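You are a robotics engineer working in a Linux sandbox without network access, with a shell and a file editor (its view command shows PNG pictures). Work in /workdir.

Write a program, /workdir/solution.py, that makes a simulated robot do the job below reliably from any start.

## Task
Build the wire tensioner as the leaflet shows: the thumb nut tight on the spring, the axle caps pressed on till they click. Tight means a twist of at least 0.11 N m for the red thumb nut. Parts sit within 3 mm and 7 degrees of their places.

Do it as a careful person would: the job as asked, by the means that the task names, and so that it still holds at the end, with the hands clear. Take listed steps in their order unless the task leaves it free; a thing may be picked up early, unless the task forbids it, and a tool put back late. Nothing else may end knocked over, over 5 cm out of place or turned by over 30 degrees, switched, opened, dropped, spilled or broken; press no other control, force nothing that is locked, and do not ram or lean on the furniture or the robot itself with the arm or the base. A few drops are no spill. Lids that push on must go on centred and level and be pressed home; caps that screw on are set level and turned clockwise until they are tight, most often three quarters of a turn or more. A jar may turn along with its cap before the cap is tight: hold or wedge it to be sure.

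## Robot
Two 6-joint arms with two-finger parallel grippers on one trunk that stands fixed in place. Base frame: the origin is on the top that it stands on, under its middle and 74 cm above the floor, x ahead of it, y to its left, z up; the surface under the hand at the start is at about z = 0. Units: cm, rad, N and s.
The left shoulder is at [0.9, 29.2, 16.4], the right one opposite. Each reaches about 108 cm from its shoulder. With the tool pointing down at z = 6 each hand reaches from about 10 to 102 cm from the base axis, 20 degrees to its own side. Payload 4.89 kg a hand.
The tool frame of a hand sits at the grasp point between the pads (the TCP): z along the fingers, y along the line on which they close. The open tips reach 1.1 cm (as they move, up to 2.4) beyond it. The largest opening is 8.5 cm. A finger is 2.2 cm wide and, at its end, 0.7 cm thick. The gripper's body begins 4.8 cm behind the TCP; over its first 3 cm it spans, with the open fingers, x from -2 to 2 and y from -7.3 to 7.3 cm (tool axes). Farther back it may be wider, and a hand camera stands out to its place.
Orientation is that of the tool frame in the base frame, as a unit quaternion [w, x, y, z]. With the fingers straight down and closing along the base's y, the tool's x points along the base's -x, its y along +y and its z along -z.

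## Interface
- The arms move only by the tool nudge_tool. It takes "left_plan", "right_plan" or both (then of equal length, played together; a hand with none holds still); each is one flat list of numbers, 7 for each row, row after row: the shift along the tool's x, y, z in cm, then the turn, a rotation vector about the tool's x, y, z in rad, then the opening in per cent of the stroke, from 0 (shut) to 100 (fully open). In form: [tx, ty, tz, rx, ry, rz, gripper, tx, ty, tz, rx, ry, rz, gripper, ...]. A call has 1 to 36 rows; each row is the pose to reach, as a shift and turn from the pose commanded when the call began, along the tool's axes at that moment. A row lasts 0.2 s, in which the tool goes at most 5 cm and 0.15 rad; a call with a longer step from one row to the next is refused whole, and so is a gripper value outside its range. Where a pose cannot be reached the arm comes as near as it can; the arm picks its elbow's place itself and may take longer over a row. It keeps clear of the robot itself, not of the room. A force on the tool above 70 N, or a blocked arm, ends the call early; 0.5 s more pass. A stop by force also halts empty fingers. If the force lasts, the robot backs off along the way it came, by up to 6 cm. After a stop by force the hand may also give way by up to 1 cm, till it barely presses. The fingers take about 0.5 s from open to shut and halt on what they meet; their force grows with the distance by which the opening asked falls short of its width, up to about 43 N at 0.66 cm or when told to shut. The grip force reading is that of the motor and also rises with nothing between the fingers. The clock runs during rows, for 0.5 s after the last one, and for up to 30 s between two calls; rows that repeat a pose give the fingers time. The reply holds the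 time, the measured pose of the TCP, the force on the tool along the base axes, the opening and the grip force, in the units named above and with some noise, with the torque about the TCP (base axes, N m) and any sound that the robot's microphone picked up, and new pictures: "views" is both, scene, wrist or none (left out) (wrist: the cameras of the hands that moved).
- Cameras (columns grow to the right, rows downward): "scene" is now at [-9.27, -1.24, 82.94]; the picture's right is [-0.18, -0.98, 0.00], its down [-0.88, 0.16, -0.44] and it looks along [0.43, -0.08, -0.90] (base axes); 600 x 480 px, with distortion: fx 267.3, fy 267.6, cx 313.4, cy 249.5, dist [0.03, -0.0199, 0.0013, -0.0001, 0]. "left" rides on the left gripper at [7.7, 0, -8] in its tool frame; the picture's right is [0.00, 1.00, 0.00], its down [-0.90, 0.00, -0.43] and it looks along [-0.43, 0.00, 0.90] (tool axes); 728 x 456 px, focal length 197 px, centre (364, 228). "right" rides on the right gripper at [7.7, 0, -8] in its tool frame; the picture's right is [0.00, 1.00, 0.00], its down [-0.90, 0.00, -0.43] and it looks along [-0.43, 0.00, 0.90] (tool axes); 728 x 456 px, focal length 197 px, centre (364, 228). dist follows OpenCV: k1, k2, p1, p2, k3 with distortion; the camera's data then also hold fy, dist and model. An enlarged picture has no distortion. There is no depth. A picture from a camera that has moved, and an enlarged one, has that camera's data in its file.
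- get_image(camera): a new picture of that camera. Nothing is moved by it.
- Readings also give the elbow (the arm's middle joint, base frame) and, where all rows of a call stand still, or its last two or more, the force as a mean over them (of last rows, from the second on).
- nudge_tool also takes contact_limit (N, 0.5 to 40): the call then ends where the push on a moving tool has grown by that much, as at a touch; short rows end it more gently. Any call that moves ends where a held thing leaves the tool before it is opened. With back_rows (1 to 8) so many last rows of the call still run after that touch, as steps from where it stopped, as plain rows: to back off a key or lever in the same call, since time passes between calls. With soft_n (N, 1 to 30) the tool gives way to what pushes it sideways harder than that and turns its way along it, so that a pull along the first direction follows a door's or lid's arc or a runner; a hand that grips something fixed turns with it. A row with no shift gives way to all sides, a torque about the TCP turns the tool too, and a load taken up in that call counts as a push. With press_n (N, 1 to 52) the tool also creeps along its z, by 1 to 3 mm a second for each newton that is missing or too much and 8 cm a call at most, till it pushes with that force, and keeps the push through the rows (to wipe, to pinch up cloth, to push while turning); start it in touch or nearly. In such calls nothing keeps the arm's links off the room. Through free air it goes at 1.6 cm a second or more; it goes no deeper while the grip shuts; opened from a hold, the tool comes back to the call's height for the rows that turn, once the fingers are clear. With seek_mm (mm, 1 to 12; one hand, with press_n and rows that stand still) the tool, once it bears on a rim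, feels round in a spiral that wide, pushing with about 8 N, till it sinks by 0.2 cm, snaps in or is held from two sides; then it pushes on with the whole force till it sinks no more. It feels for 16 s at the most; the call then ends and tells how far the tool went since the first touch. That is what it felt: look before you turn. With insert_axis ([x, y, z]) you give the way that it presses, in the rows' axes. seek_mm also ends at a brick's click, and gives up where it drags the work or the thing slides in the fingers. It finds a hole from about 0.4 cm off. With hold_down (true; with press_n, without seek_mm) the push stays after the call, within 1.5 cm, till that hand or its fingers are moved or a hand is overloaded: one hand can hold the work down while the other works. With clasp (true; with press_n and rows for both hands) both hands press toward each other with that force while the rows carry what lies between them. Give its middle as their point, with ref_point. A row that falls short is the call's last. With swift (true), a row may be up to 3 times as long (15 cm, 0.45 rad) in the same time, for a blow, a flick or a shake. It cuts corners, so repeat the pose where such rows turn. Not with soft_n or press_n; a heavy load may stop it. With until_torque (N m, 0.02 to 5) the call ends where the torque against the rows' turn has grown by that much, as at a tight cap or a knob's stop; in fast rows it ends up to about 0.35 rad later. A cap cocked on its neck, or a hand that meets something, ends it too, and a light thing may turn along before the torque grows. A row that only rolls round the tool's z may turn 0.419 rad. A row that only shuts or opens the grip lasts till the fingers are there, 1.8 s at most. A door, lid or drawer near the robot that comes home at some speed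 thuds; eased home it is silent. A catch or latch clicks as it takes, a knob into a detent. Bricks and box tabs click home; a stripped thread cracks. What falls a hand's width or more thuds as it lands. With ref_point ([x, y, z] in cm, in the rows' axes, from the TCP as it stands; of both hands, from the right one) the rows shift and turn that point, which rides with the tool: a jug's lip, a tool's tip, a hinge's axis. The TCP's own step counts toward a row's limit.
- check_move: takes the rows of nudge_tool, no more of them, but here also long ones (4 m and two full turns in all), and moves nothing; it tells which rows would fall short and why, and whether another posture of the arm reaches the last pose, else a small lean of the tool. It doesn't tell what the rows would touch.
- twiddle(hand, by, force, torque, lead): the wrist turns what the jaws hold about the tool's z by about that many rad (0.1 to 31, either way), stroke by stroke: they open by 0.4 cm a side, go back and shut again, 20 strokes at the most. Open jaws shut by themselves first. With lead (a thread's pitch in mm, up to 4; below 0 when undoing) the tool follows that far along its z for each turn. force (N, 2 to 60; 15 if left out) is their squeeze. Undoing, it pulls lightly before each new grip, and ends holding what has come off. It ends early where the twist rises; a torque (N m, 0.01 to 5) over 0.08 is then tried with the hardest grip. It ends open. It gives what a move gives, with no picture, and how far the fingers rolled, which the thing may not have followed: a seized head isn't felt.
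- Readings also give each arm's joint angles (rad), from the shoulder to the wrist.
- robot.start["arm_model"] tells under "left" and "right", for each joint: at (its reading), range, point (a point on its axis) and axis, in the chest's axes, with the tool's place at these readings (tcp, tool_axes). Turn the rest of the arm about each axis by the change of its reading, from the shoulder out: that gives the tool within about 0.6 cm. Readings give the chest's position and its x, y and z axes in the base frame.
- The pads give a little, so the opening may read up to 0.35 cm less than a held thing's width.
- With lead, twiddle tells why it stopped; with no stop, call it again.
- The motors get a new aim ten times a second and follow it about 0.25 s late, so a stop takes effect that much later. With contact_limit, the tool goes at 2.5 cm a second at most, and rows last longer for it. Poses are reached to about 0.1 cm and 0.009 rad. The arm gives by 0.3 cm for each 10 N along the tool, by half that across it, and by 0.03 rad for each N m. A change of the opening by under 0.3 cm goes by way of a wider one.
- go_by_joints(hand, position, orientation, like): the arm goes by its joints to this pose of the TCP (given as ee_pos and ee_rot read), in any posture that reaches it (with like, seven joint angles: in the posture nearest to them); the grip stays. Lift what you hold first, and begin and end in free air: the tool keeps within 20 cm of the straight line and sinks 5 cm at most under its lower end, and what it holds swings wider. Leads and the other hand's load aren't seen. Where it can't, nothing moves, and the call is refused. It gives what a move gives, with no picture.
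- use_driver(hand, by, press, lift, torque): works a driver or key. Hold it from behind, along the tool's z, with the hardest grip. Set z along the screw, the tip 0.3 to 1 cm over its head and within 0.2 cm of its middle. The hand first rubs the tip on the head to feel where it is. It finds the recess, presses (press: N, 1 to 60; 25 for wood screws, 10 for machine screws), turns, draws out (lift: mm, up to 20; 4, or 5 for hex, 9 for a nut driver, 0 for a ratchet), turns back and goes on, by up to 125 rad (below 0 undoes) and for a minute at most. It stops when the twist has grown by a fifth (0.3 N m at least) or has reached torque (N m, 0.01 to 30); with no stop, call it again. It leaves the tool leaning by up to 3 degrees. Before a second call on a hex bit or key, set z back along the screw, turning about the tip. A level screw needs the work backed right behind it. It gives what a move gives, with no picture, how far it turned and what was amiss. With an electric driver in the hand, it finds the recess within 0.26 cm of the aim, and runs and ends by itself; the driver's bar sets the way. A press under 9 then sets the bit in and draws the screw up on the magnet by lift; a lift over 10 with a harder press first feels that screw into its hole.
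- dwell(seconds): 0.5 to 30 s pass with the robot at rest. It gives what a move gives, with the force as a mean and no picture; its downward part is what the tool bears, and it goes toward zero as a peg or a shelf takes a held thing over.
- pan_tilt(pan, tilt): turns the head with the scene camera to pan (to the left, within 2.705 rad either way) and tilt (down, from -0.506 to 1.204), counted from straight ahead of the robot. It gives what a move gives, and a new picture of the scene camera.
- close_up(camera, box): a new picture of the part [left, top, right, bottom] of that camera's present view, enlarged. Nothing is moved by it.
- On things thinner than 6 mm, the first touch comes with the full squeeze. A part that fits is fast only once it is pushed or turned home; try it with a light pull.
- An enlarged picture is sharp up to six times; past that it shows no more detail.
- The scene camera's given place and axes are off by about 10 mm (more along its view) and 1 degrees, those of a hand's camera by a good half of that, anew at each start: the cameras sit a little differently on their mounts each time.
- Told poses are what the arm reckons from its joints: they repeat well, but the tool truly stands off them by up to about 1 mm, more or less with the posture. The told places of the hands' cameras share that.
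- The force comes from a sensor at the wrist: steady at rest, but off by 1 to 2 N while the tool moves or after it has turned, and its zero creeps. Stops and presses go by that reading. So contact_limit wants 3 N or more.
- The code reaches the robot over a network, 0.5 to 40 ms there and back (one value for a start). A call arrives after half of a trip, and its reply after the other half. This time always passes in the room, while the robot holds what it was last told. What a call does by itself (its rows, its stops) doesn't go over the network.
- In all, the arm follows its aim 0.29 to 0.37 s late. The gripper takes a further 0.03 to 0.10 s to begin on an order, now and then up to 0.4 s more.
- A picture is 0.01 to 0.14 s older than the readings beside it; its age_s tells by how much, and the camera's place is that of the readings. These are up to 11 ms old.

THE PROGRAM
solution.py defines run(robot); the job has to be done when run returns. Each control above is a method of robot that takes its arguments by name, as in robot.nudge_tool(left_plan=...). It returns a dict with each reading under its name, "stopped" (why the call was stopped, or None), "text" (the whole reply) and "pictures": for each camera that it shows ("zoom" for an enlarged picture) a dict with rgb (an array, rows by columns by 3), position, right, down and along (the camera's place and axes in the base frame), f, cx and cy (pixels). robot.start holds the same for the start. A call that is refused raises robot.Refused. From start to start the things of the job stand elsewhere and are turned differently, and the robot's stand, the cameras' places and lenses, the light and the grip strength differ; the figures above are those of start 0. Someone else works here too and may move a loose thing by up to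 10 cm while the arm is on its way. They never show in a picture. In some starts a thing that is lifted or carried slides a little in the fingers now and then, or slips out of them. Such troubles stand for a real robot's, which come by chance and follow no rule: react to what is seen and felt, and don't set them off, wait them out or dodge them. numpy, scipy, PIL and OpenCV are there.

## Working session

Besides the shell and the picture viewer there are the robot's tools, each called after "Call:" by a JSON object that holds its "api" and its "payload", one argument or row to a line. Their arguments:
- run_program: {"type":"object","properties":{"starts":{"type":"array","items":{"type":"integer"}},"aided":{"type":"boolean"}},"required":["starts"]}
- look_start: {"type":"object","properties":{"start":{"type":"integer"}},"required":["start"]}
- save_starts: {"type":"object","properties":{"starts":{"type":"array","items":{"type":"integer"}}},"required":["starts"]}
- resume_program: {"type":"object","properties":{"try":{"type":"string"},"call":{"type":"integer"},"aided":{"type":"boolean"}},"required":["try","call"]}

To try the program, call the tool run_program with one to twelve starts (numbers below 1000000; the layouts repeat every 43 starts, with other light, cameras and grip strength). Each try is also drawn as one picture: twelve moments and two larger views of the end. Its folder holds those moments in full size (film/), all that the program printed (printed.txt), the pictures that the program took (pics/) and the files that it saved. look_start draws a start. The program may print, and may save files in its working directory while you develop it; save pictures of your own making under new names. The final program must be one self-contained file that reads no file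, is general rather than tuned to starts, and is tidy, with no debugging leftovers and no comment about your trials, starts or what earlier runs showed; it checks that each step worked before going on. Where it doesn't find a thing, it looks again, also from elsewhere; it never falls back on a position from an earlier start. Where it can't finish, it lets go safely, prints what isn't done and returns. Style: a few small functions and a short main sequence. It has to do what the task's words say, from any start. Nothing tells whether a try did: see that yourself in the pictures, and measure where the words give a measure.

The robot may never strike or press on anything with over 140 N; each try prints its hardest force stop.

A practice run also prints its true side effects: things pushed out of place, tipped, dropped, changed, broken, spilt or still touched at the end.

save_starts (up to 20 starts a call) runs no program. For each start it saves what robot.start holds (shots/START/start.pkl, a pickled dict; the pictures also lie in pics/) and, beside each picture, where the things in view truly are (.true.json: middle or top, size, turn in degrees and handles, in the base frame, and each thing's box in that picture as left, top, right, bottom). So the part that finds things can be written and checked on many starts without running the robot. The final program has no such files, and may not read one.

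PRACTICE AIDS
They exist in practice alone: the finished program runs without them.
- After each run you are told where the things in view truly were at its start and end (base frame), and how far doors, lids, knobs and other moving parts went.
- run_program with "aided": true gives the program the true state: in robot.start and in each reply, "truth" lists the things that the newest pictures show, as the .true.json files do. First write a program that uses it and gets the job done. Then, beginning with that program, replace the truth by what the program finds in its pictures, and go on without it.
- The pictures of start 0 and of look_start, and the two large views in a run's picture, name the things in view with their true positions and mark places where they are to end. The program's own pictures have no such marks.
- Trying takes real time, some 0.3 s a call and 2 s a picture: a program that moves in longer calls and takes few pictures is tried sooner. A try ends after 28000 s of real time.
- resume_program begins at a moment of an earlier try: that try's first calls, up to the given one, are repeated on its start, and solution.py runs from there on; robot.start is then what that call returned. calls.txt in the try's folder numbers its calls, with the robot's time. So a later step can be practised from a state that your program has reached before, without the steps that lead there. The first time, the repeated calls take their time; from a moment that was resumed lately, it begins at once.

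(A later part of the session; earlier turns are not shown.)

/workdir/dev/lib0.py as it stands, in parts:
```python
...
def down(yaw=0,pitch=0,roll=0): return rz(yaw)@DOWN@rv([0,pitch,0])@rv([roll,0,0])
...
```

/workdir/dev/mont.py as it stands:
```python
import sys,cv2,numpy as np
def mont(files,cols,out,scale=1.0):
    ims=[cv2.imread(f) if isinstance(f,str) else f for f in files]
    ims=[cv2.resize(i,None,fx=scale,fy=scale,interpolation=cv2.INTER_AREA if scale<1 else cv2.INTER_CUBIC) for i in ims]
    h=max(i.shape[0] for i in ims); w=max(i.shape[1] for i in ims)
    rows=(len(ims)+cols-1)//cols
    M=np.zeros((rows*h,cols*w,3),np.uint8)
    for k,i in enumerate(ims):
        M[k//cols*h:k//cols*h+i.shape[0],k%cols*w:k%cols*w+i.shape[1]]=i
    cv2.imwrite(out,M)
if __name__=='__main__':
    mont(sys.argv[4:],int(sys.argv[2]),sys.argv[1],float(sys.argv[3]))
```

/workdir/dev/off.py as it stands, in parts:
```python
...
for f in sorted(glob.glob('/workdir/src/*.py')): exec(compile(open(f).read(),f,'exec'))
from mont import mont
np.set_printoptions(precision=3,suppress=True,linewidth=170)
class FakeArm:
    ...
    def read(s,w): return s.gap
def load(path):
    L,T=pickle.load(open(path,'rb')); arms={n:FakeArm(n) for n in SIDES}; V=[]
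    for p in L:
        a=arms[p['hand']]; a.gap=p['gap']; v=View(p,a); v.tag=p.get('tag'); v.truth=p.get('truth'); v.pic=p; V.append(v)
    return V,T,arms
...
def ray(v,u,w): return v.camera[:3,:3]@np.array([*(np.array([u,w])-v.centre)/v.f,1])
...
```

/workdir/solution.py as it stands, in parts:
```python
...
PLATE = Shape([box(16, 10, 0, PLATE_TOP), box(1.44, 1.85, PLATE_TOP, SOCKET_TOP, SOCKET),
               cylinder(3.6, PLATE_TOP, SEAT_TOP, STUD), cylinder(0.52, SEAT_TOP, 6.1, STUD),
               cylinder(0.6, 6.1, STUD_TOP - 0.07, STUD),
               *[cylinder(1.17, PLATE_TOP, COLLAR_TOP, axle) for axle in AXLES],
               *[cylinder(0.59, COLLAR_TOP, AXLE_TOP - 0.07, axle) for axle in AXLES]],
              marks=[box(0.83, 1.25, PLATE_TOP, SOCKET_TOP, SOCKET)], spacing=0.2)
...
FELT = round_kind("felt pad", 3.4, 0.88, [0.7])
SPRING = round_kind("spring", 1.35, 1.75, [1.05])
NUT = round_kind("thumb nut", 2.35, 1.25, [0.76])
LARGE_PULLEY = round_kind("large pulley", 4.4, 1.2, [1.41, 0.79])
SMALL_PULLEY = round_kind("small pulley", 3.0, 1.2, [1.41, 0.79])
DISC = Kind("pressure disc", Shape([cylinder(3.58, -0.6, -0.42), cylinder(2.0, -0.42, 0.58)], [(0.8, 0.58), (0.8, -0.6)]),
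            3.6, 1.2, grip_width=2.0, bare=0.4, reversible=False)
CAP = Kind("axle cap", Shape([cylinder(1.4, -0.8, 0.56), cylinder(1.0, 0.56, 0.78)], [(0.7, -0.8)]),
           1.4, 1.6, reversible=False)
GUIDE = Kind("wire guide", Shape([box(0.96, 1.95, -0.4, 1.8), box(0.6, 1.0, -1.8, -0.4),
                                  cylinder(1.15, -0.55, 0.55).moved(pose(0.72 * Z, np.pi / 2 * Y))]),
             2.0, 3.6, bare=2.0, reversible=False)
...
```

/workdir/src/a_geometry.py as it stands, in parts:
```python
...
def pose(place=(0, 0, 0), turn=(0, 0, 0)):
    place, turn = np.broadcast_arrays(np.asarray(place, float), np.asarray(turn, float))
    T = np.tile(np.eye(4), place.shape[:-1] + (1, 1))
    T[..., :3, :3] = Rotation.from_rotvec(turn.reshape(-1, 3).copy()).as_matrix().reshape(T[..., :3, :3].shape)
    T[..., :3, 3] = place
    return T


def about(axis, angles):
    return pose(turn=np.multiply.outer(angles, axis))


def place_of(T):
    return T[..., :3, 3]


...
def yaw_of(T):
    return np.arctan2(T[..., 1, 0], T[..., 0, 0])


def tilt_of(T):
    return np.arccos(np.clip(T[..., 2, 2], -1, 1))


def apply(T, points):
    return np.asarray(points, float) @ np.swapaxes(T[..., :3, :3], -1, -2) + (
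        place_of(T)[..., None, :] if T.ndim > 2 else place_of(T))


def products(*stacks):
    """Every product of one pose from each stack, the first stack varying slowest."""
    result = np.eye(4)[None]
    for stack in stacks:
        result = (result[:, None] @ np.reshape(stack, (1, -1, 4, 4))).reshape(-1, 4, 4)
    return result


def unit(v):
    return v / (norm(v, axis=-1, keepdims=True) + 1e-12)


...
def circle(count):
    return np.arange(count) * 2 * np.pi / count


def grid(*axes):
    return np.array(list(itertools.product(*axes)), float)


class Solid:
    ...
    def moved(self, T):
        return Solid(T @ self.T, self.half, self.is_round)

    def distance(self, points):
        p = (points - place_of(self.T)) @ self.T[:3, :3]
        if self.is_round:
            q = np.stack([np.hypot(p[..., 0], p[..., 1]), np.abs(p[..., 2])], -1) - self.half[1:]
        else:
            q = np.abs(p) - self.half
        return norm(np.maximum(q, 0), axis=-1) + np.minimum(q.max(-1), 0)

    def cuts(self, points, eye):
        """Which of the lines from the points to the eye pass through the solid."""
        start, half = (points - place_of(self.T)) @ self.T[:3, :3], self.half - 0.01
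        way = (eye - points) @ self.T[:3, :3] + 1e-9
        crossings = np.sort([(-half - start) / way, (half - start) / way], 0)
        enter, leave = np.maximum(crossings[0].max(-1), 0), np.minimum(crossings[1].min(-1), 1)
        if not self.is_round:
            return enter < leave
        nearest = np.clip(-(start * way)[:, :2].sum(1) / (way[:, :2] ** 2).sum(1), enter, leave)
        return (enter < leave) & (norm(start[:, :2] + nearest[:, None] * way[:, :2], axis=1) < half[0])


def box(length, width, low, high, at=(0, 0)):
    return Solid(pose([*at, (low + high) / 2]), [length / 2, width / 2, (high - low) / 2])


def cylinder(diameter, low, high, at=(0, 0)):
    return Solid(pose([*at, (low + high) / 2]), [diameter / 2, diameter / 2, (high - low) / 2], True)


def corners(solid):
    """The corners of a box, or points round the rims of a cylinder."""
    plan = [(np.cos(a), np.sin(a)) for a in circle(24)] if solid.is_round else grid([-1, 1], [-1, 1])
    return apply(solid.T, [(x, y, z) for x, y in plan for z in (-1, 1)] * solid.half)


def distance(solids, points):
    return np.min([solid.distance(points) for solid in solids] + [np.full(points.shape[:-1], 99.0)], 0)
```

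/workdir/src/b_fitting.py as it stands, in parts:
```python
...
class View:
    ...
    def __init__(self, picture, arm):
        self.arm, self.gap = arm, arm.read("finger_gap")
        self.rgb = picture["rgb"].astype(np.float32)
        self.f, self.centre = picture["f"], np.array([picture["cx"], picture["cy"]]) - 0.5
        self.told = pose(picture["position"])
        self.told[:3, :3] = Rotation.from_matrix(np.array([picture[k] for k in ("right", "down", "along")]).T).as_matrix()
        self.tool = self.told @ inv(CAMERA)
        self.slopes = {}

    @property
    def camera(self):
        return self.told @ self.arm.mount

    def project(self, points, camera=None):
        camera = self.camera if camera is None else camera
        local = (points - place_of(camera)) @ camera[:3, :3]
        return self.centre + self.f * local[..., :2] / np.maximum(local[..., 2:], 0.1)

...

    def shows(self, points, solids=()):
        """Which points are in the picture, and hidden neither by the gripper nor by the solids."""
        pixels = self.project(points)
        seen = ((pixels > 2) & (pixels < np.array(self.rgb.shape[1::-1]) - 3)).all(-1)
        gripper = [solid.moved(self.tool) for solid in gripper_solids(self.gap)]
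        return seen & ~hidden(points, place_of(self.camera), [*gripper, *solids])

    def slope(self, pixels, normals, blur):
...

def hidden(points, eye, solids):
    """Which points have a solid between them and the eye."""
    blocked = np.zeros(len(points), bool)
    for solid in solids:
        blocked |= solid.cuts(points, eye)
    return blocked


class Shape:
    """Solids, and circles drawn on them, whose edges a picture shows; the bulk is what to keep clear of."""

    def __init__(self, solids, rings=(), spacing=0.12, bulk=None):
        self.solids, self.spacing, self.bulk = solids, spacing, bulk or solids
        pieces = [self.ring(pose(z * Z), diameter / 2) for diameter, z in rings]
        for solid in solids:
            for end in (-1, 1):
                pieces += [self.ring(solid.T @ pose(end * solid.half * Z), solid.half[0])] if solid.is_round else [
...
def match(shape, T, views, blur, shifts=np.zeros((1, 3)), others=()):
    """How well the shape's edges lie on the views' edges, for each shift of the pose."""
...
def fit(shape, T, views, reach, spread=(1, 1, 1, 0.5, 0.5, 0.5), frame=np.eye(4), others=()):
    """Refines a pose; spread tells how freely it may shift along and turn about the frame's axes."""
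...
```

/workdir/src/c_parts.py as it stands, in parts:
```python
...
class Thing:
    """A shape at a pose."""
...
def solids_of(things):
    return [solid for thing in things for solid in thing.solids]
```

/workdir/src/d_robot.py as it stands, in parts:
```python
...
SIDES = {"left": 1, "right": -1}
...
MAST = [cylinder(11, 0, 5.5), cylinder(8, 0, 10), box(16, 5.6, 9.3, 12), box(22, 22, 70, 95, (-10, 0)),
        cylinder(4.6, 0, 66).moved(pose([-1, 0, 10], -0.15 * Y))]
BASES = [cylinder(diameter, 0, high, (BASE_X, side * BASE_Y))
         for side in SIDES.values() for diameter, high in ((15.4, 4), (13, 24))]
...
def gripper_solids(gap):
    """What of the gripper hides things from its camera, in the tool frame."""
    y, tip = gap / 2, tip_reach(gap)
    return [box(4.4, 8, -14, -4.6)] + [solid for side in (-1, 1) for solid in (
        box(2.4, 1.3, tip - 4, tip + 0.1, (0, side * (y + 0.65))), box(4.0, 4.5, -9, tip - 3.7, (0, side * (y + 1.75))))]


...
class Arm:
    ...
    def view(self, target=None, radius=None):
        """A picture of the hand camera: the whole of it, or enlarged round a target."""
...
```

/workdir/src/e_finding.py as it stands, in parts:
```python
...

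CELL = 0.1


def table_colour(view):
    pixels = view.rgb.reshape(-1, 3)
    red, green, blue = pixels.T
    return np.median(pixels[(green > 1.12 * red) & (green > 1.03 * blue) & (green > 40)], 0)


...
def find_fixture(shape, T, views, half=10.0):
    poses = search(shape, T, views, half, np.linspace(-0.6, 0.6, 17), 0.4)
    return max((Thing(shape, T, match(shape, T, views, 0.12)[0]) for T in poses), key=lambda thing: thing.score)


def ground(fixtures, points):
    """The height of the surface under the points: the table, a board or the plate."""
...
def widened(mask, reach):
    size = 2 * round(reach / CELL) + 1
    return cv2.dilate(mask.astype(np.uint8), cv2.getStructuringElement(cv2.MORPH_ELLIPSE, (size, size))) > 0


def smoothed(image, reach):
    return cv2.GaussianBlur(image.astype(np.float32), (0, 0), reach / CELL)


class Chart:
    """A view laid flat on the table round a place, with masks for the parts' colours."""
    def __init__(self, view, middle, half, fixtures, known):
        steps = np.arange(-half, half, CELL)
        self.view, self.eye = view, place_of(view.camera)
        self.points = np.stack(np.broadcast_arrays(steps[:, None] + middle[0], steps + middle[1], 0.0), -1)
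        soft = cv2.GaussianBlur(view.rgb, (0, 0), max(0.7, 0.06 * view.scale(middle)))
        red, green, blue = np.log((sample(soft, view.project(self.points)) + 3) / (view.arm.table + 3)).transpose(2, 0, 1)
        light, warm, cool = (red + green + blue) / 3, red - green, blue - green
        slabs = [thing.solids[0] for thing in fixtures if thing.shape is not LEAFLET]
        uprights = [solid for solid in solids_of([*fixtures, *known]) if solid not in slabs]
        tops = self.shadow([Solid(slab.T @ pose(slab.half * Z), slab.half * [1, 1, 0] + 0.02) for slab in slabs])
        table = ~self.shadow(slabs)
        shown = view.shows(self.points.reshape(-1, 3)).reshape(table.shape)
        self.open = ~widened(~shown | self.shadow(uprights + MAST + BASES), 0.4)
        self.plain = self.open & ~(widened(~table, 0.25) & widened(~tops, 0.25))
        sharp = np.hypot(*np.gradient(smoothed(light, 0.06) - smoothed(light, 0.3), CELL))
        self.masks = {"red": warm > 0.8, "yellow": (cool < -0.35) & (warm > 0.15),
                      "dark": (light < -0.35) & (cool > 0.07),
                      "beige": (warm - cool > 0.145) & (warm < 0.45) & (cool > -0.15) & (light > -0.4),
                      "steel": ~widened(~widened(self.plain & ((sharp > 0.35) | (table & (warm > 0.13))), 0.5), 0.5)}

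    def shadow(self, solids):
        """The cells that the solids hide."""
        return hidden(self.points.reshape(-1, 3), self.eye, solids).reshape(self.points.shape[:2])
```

View /workdir/dev/a.png

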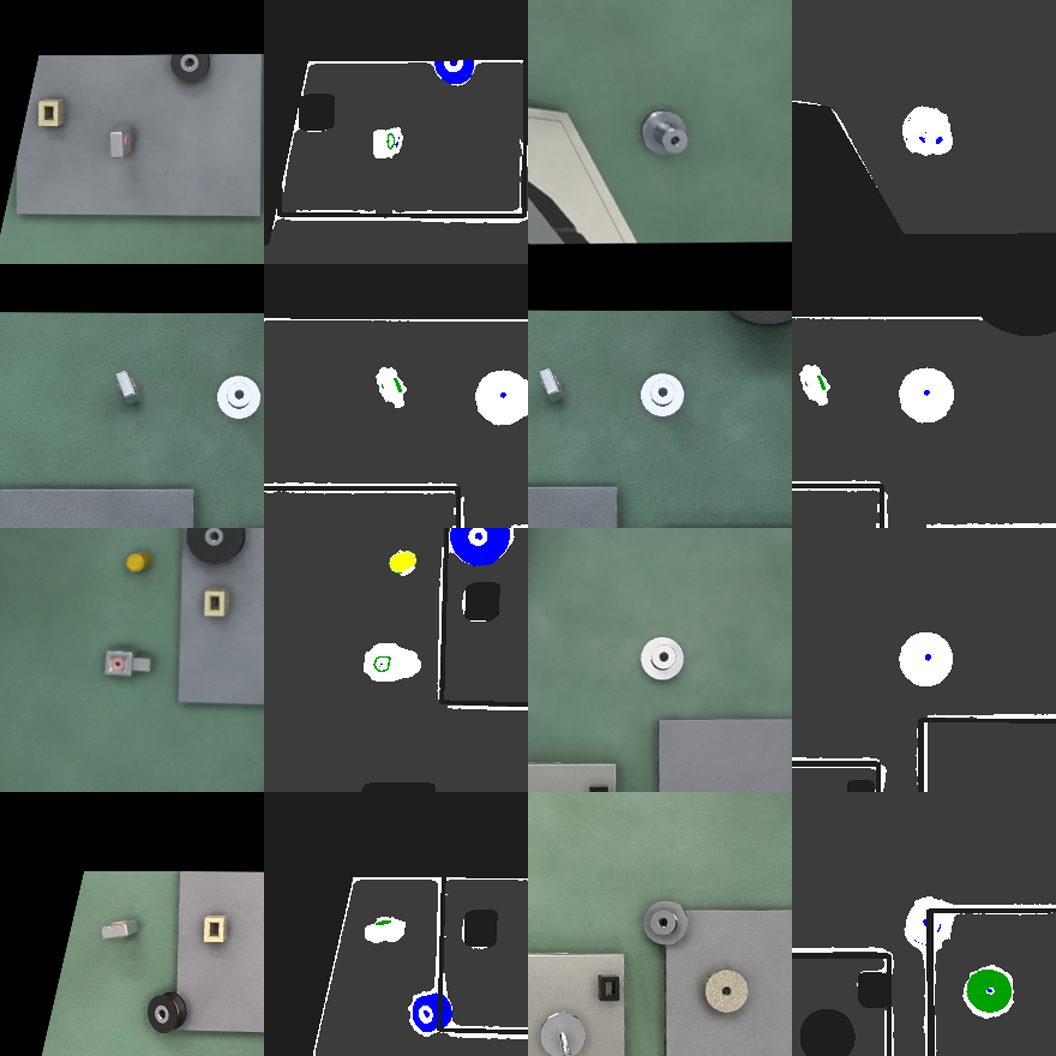

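```bash
cd /workdir; python3 - <<'E'
s=open('src/e_finding.py').read()
s=s[:s.index('    def shadow(self')]+'''    def shadow(self, solids):
        """The cells that the solids hide."""
        return hidden(self.points.reshape(-1, 3), self.eye, solids).reshape(self.points.shape[:2])

    def near(self, point, reach):
        return norm(self.points - point, axis=-1) < reach

    def lifted(self, point, height):
        """The point at that height on the line of sight to a point of the table."""
        return point + (self.eye - point) * height / self.eye[2]

    def agreement(self, thing, mask):
        """How well the mask fills the thing's outline and ends there, from 0 to 1."""
        inside = self.shadow(thing.solids)
        margin = 0.6 if thing.shape.colour == "steel" else 0.2
        around = widened(inside, margin + 0.4) & ~widened(inside, margin)
        fill, spill = ((mask & cells & self.plain).sum() / ((cells & self.plain).sum() + 10) for cells in (inside, around))
        return min(fill / 0.8, 1) * (1 - spill / 2)


def attitudes(kind):
    """The ways in which a part may rest: upright, on the edge of something, lying and upside down."""
    if not kind.is_round:
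        return np.concatenate([products(about(Z, circle(24)[:12]), [UPRIGHT, INVERTED]),
                               products(about(Z, circle(24)), [LYING, LYING @ about(Z, np.pi / 2)])])
    ends = [UPRIGHT] if kind.reversible else [UPRIGHT, INVERTED]
    return np.concatenate([ends, products(about(Z, circle(8)), about(Y, 0.4), ends),
                           products(about(Z, circle(20)[:10 * len(ends)]), LYING)])


def rest_height(kind, T):
    return -(kind.corners @ T[2, :3]).min()


def settled(kind, T, views, fixtures):
    """The pose put flat on the ground and fitted there, where it nearly is so."""
    if kind.is_round:
        T = pose(place_of(T), np.arctan2(T[1, 2], T[0, 2]) * Z) @ about(Y, tilt_of(T))
    face = np.round(T[2, :3] * 0.51)
    flat = T @ pose(turn=np.cross(face, T[2, :3]))
    flat[2, 3] = rest_height(kind, flat) + ground(fixtures, place_of(T)[None])[0]
    if face @ T[2, :3] < np.cos(0.11) or abs(flat[2, 3] - T[2, 3]) > 0.5:
        return T
    return fit(kind, flat, views, 0.25, (1, 1, 0, 0, 0, 0.2), others=solids_of(fixtures))


def locate(kind, chart, mask, seed, views, fixtures):
    """The part of that kind which fits best at a seed of the chart's mask."""
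    for _ in range(4):
        seed = chart.points[mask & chart.near(seed, kind.height / 4 + kind.radius + 0.5)].mean(0)
    shifts, blocks, tried = grid(*[np.linspace(-1, 1, 11)] * 2, [0]), solids_of(fixtures), []
    floor = ground(fixtures, chart.lifted(seed, 1.5)[None])[0]
    for T in attitudes(kind):
        T = pose(chart.lifted(seed, floor + rest_height(kind, T))) @ T
        T = pose(shifts[match(kind, T, [chart.view], 0.14, shifts).argmax()]) @ T
        along = np.outer([0, -0.3, 0.3, -0.6, 0.6, -0.9, 0.9], unit(chart.eye - place_of(T)))
        scores = match(kind, T, views, 0.12, along) - 0.03 * norm(along, axis=1)
        tried.append((scores.max(), pose(along[scores.argmax()]) @ T))
    things = []
    for _, T in sorted(tried, key=lambda entry: -entry[0])[:5]:
        T = settled(kind, fit(kind, T, views, 0.35, (0.5, 0.5, 0.2, 0.2, 0.2, 0.2), others=blocks), views, fixtures)
        lowest = apply(T, kind.corners)
        afloat = (lowest[:, 2] - ground(fixtures, lowest)).min()
        score = match(kind, T, views, 0.04, others=blocks)[0] * (0.7 + 0.3 * np.exp(-(afloat / 0.5) ** 2))
        things.append(Thing(kind, T, score * chart.agreement(Thing(kind, T), mask)))
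    return max(things, key=lambda thing: thing.score)


def find_parts(charts, kinds, fixtures):
    """The parts that the charts show, the surest first."""
    found = []
    for colour, chart in itertools.product(COLOURS, charts):
        choice = [kind for kind in kinds if kind.colour == colour]
        sure = [thing for thing in found if thing.score > SURE or thing.shape.colour == colour]
        mask = chart.masks[colour] & chart.plain & ~widened(chart.shadow(solids_of(sure)), 0.5)
        for _ in range(6 if choice else 0):
            density = smoothed(mask, 0.4)
            if density.max() < 0.55:
                break
            seed = chart.points.reshape(-1, 3)[density.argmax()]
            views = [c.view for c in charts if c is chart or c.view.shows(chart.lifted(seed, 1.2)[None])[0]]
            thing = max((locate(kind, chart, mask, seed, views, fixtures) for kind in choice), key=lambda t: t.score)
            mask = mask & ~chart.near(seed, 1.2)
            if thing.score > LIKELY:
                found.append(thing)
                mask &= ~widened(chart.shadow(thing.solids), 0.5)
    found.sort(key=lambda thing: -thing.score)
    return [thing for n, thing in enumerate(found) if distance(solids_of(found[:n]), thing.place) > 0.3]
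'''
s=s.replace('CELL = 0.1\n','CELL = 0.1\nCOLOURS = ("red", "yellow", "dark", "beige", "steel")\nLIKELY, SURE = 0.15, 0.42\n')
open('src/e_finding.py','w').write(s)
E
cat >> dev/off.py <<'E'
KN={'felt pad':FELT,'brake spring':SPRING,'red thumb nut':NUT,'large wire pulley':LARGE_PULLEY,'small wire pulley':SMALL_PULLEY,'pressure disc':DISC,'axle cap':CAP,'wire guide':GUIDE}
def judge(found,T,quiet=False):
    out=[]
    for f in found:
        c=[t for t in T if KN.get(t['name']) is f.shape and norm(f.place-t['centre'])<2]
        if c: t=c[0]; out.append('  ok  %-14s %.2f err %s tilt %d/%d %s'%(f.shape.name,f.score,(f.place-t['centre']).round(2),np.degrees(tilt_of(f.T)),t['tilt'],'' if f.shape.is_round else 'yaw %d/%d'%(np.degrees(yaw_of(f.T)),t['yaw'])))
        else: out.append('  FALSE %-12s %.2f at %s tilt %d'%(f.shape.name,f.score,f.place.round(1),np.degrees(tilt_of(f.T))))
    return out
E
cat > dev/k3.py <<'E'
exec(open('/workdir/dev/off.py').read())
cal=pickle.load(open('dev/cal3.pkl','rb')); ims=[]
for s in map(int,sys.argv[1:]):
    V,T,arms=load(f'runs/006_start{s}/log.pkl')
    for n in SIDES: arms[n].mount=cal[s,n]; arms[n].table=table_colour([v for v in V if v.tag=='over' and v.arm.name==n][0])
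    c=[t for t in T if t['name']=='tensioner plate'][0]['centre']; PL=pose([*c[:2],0],-np.pi/2*Z)
    O=[v for v in V if v.tag=='over' and v.arm.name=='left']
    F=[Thing(PLATE,PL),find_fixture(BRAKE_BOARD,PL@pose(-21.5*X),O),find_fixture(PULLEY_BOARD,PL@pose(21.5*X),O),find_fixture(LEAFLET,PL@pose(25*Y),O)]
    tiles=[v for v in V if v.tag=='tile' and v.arm.name=='left']
    def mid(v): d=v.camera[:3,2]; p=place_of(v.camera); d=ray(v,364,228); return p-d*p[2]/d[2]
    t0=time.time(); C=[Chart(v,mid(v),17,F,[]) for v in tiles]; t1=time.time()
    found=find_parts(C,KINDS,F); print('start',s,len(tiles),t1-t0,time.time()-t1); print('\n'.join(judge(found,T)))
    print('  missing',[(t['name'],t['centre']) for t in T if t['name'] in KN and not any(norm(f.place-t['centre'])<2 for f in found)])
E
(python3 dev/k3.py 0 7 > /tmp/a.txt 2>&1 &  python3 dev/k3.py 11 17 > /tmp/b.txt 2>&1; wait); cat /tmp/a.txt /tmp/b.txt
```

```text
start 0 8 20.290928840637207 124.23400235176086
  ok  thumb nut      0.76 err [-0.08 -0.04 -0.07] tilt 0/0 
  ok  felt pad       0.66 err [-0.16  0.08 -0.06] tilt 0/0 
  ok  large pulley   0.65 err [-0.02 -0.05  0.06] tilt 16/16 
  ok  felt pad       0.64 err [-0.18 -0.14  0.15] tilt 15/15 
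  ok  axle cap       0.62 err [-0.02  0.14 -0.02] tilt 179/0 
  ok  axle cap       0.62 err [ 0.04  0.11 -0.02] tilt 179/0 
  ok  small pulley   0.56 err [-0.02 -0.01  0.  ] tilt 0/0 
  ok  spring         0.55 err [-0.02  0.13 -0.02] tilt 0/0 
  ok  pressure disc  0.43 err [-0.68 -0.63 -0.02] tilt 179/0 
  FALSE wire guide   0.25 at [ 23.1 -10.3   1.8] tilt 0
  FALSE pressure disc 0.25 at [ 28.2 -10.4   1.8] tilt 90
  ok  wire guide     0.25 err [0.01 0.07 0.  ] tilt 0/0 yaw 93/92
  FALSE wire guide   0.23 at [21.5 -2.1  1. ] tilt 90
  FALSE wire guide   0.20 at [21.3  1.1  1.8] tilt 0
  FALSE wire guide   0.17 at [25.3 -9.5  1.8] tilt 0
  FALSE pressure disc 0.17 at [ 30.  -10.4   1.8] tilt 90
  missing []
start 7 8 16.74830389022827 98.81050705909729
  ok  pressure disc  0.77 err [0.25 0.12 0.15] tilt 170/0 
  ok  thumb nut      0.72 err [-0.02  0.27 -0.07] tilt 0/0 
  ok  large pulley   0.68 err [-0.08  0.16  0.  ] tilt 0/0 
  ok  axle cap       0.67 err [-0.23  0.27 -0.02] tilt 179/0 
  ok  small pulley   0.61 err [-0.07  0.12  0.  ] tilt 0/0 
  ok  axle cap       0.59 err [-0.02 -0.04  0.05] tilt 101/90 
  ok  felt pad       0.52 err [-0.01  0.23 -0.06] tilt 0/0 
  ok  spring         0.51 err [-0.09  0.34 -0.02] tilt 0/0 
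  ok  wire guide     0.38 err [-0.43 -0.17  0.  ] tilt 179/0 yaw -65/-68
  FALSE pressure disc 0.30 at [14.9 28.8  0.9] tilt 156
  FALSE pressure disc 0.27 at [24.4 -9.4  3.3] tilt 92
  FALSE wire guide   0.27 at [22.3  4.5  3.3] tilt 0
  FALSE pressure disc 0.16 at [33.1 -2.6  0.9] tilt 157
  FALSE wire guide   0.15 at [35.6 27.5  1.9] tilt 81
  FALSE wire guide   0.15 at [32.3  2.3  1. ] tilt 90
  missing []
start 11 8 23.58789587020874 140.45865654945374
  ok  thumb nut      0.71 err [ 0.06  0.01 -0.07] tilt 0/0 
  ok  pressure disc  0.70 err [ 0.07 -0.44 -0.02] tilt 179/0 
  ok  axle cap       0.67 err [0.07 0.01 0.21] tilt 25/0 
  ok  axle cap       0.65 err [0.01 0.06 0.19] tilt 8/0 
  ok  large pulley   0.63 err [-0.04  0.27  0.59] tilt 15/0 
  ok  felt pad       0.62 err [ 0.06  0.08 -0.06] tilt 0/0 
  ok  felt pad       0.59 err [ 0.08  0.19 -0.06] tilt 24/25 
  ok  small pulley   0.58 err [-0.02  0.07  0.  ] tilt 0/0 
  ok  spring         0.54 err [-0.03  0.14 -0.02] tilt 0/0 
  ok  wire guide     0.40 err [-0.09 -0.14  0.07] tilt 79/90 yaw -86/-108
  FALSE pressure disc 0.31 at [32.5 -1.5  1.8] tilt 107
  FALSE wire guide   0.30 at [30.6 -5.6  1.8] tilt 0
  FALSE pressure disc 0.29 at [29.1 -4.4  1.8] tilt 98
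  FALSE wire guide   0.28 at [18.1 30.7  1.8] tilt 0
  FALSE wire guide   0.28 at [18.1 19.5  1.8] tilt 0
  FALSE wire guide   0.28 at [18.1 25.5  1.8] tilt 0
  FALSE pressure disc 0.23 at [23.8 -4.6  1.8] tilt 89
  FALSE wire guide   0.23 at [26.  -5.5  1.8] tilt 6
  FALSE pressure disc 0.20 at [32.5  2.4  1.8] tilt 103
  FALSE pressure disc 0.20 at [21.5  4.1  1.8] tilt 90
  FALSE pressure disc 0.18 at [21.5 -0.2  1.8] tilt 90
  FALSE pressure disc 0.15 at [33.4  7.7  0.9] tilt 156
  missing []
start 17 8 21.693967580795288 85.05984807014465
  ok  thumb nut      0.79 err [-0.04  0.04  0.29] tilt 21/0 
  ok  axle cap       0.70 err [-0.12 -0.03  0.  ] tilt 0/0 
  ok  axle cap       0.70 err [-0.    0.05  0.  ] tilt 0/0 
  ok  felt pad       0.67 err [-0.07  0.3  -0.06] tilt 0/0 
  ok  felt pad       0.65 err [-0.13  0.09 -0.06] tilt 0/0 
  ok  spring         0.61 err [ 0.    0.16 -0.02] tilt 0/0 
  ok  large pulley   0.60 err [ 0.04  0.   -0.06] tilt 19/20 
  ok  pressure disc  0.59 err [-0.1   0.21 -0.09] tilt 24/26 
  ok  small pulley   0.59 err [ 0.07  0.   -0.17] tilt 24/25 
  ok  wire guide     0.37 err [-0.05  0.01  0.  ] tilt 0/0 yaw 6/7
  FALSE wire guide   0.36 at [32.   3.   2.5] tilt 89
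  FALSE wire guide   0.33 at [17.9 25.9  1.8] tilt 0
  FALSE wire guide   0.32 at [17.9 31.9  1.8] tilt 0
  FALSE wire guide   0.27 at [22.3 13.5  3.3] tilt 0
  FALSE pressure disc 0.23 at [32.4 10.3  1.8] tilt 106
  FALSE wire guide   0.23 at [32.3 13.5  1.8] tilt 7
  FALSE pressure disc 0.22 at [17.8 36.   1.8] tilt 89
  missing []
```

```bash
cd /workdir; python3 - <<'E'
s=open('src/a_geometry.py').read()
a=s.index('    def cuts(self'); b=s.index('def box(')
s=s[:a].rstrip()+'\n\n\n'+s[b:]
s=s.replace('''def corners(solid):
    """The corners of a box, or points round the rims of a cylinder."""
    plan = [(np.cos(a), np.sin(a)) for a in circle(24)] if solid.is_round else grid([-1, 1], [-1, 1])
    return apply(solid.T, [(x, y, z) for x, y in plan for z in (-1, 1)] * solid.half)
''','''def corners(solid, levels=2):
    """Points along the upright edges of a box or round a cylinder, at so many levels."""
    plan = [(np.cos(a), np.sin(a)) for a in circle(24)] if solid.is_round else grid([-1, 1], [-1, 1])
    return apply(solid.T, [(x, y, z) for z in np.linspace(-1, 1, levels) for x, y in plan] * solid.half)
''')
s=s.rstrip()+'''


def hidden(points, eye, solids):
    """Which points have a solid between them and the eye."""
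    if not solids:
        return np.zeros(len(points), bool)
    frames, half = np.array([s.T for s in solids]), np.array([s.half for s in solids])[..., None] - 0.01
    turned = np.swapaxes(frames[:, :3, :3], 1, 2)
    start, way = turned @ (points.T - frames[:, :3, 3:]), turned @ (eye - points).T + 1e-9
    middle, spread = -start / way, np.abs(half / way)
    enter, leave = np.maximum((middle - spread).max(1), 0), np.minimum((middle + spread).min(1), 1)
    nearest = np.clip(-(start * way)[:, :2].sum(1) / (way[:, :2] ** 2).sum(1), enter, leave)
    aside = np.hypot(start[:, 0] + nearest * way[:, 0], start[:, 1] + nearest * way[:, 1])
    return ((enter < leave) & ((aside < half[:, 0]) | [[not s.is_round] for s in solids])).any(0)
'''
open('src/a_geometry.py','w').write(s)
s=open('src/b_fitting.py').read()
a=s.index('def hidden('); b=s.index('class Shape')
s=s[:a]+s[b:]
s=s.replace('''        self.arm, self.gap = arm, arm.read("finger_gap")
''','''        self.arm = arm
''').replace('''        self.slopes = {}
''','''        self.gripper = [solid.moved(self.tool) for solid in gripper_solids(arm.read("finger_gap"))]
        self.slopes = {}
''').replace('''    def shows(self, points, solids=()):
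        """Which points are in the picture, and hidden neither by the gripper nor by the solids."""
        pixels = self.project(points)
        seen = ((pixels > 2) & (pixels < np.array(self.rgb.shape[1::-1]) - 3)).all(-1)
        gripper = [solid.moved(self.tool) for solid in gripper_solids(self.gap)]
        return seen & ~hidden(points, place_of(self.camera), [*gripper, *solids])
''','''    def frames(self, points):
        pixels = self.project(points)
        return ((pixels > 2) & (pixels < np.array(self.rgb.shape[1::-1]) - 3)).all(-1)

    def shows(self, points, solids=()):
        """Which points are in the picture, and hidden neither by the gripper nor by the solids."""
        return self.frames(points) & ~hidden(points, place_of(self.camera), [*self.gripper, *solids])
''')
open('src/b_fitting.py','w').write(s)
s=open('src/e_finding.py').read()
a=s.index('        shown = view.shows'); b=s.index('        self.masks =')
s=s[:a]+'''        covered = ~view.frames(self.points) | self.shadow(view.gripper + uprights + MAST + BASES)
        self.plain = ~widened(covered, 0.4) & ~(widened(~table, 0.3) & widened(~tops, 0.3))
        sharp = np.hypot(*np.gradient(smoothed(light, 0.06), CELL)) * ~widened(~self.plain, 0.1)
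'''+s[b:]
s=s.replace('(sharp > 0.35)','(sharp > 0.55)')
s=s.replace('''        return hidden(self.points.reshape(-1, 3), self.eye, solids).reshape(self.points.shape[:2])
''','''        cells = np.zeros(self.points.shape[:2], np.uint8)
        for solid in solids:
            points = corners(solid, 2 + int(solid.half[2])) - self.eye
            points = points[points[:, 2] < -1]
            flat = (self.eye - points * self.eye[2] / points[:, 2:] - self.points[0, 0])[:, 1::-1]
            if len(flat):
                cv2.fillConvexPoly(cells, cv2.convexHull(np.int32(flat * 16 / CELL)), 1, shift=4)
        return cells > 0
''')
s=s.replace('''    shifts, blocks, tried = grid(*[np.linspace(-1, 1, 11)] * 2, [0]), solids_of(fixtures), []
''','''    shifts, tried = grid(*[np.linspace(-1, 1, 11)] * 2, [0]), []
    blocks = [solid for solid in solids_of(fixtures) if solid.distance(seed) < 8]
''')
open('src/e_finding.py','w').write(s)
s=open('dev/off.py').read()
s="import os\nos.environ['OMP_NUM_THREADS']=os.environ['OPENBLAS_NUM_THREADS']='1'\n"+s.replace('from mont import mont','from mont import mont\ncv2.setNumThreads(1)')
open('dev/off.py','w').write(s)
E
(python3 -m cProfile -s tottime dev/k3.py 0 > /tmp/a.txt 2>&1 &  python3 dev/k3.py 7 11 17 > /tmp/b.txt 2>&1; wait); head -42 /tmp/a.txt | cut -c1-130; grep -v '  ok' /tmp/b.txt
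```

```text
start 0 8 0.11131429672241211 6.634938716888428
  ok  thumb nut      0.75 err [-0.07 -0.03  0.28] tilt 21/0 
  ok  felt pad       0.66 err [-0.16  0.08 -0.06] tilt 0/0 
  ok  large pulley   0.65 err [-0.02 -0.05  0.05] tilt 16/16 
  ok  felt pad       0.64 err [-0.18 -0.14  0.15] tilt 15/15 
  ok  axle cap       0.62 err [-0.02  0.14 -0.02] tilt 179/0 
  ok  axle cap       0.62 err [ 0.04  0.11 -0.02] tilt 179/0 
  ok  spring         0.55 err [-0.02  0.13 -0.02] tilt 0/0 
  ok  small pulley   0.53 err [-0.02 -0.01  0.  ] tilt 0/0 
  ok  pressure disc  0.49 err [-0.13  0.1   0.  ] tilt 0/0 
  ok  wire guide     0.25 err [0.01 0.07 0.  ] tilt 0/0 yaw 93/92
  missing []
         3866968 function calls (3819198 primitive calls) in 9.292 seconds

   Ordered by: internal time

   ncalls  tottime  percall  cumtime  percall filename:lineno(function)
   130724    1.613    0.000    1.613    0.000 {method 'reduce' of 'numpy.ufunc' objects}
    42012    1.119    0.000    1.171    0.000 b_fitting.py:21(project)
     6208    1.086    0.000    3.180    0.001 b_fitting.py:38(slope)
    12486    0.723    0.000    0.976    0.000 a_geometry.py:116(hidden)
    12424    0.495    0.000    0.495    0.000 {remap}
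     1201    0.357    0.000    4.641    0.004 b_fitting.py:104(match)
    50412    0.338    0.000    1.624    0.000 _linalg.py:2623(norm)
    74103    0.300    0.000    0.418    0.000 a_geometry.py:51(apply)
     3318    0.272    0.000    2.651    0.001 b_fitting.py:117(nearest_edges)
     6208    0.238    0.000    2.295    0.000 b_fitting.py:81(outline)
    14844    0.145    0.000    0.606    0.000 b_fitting.py:76(edge)
    45056    0.143    0.000    0.143    0.000 {method 'astype' of 'numpy.ndarray' objects}
      135    0.113    0.001    3.545    0.026 b_fitting.py:133(refine)
    23312    0.107    0.000    0.238    0.000 _linalg.py:557(inv)
     9188    0.096    0.000    0.196    0.000 a_geometry.py:23(pose)
       99    0.086    0.001    0.086    0.001 {GaussianBlur}
        2    0.071    0.035    0.071    0.035 {built-in method _pickle.load}
     6208    0.070    0.000    2.661    0.000 b_fitting.py:96(drawn)
    24032    0.068    0.000    0.124    0.000 _shape_base_impl.py:1211(tile)
    66962    0.067    0.000    0.067    0.000 b_fitting.py:17(camera)
    16102    0.060    0.000    0.070    0.000 shape_base.py:380(stack)
     5670    0.054    0.000    0.677    0.000 b_fitting.py:144(misses)
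    21576    0.053    0.000    0.172    0.000 a_geometry.py:64(unit)
      278    0.053    0.000    0.053    0.000 {dilate}
    81560    0.050    0.000    0.050    0.000 {built-in method numpy.array}
start 7 8 0.1088111400604248 6.3672707080841064
  FALSE pressure disc 0.30 at [14.8 28.8  0.9] tilt 156
  missing []
start 11 8 0.10840344429016113 5.469287395477295
  missing []
start 17 8 0.10319995880126953 5.871252775192261
  missing []
```

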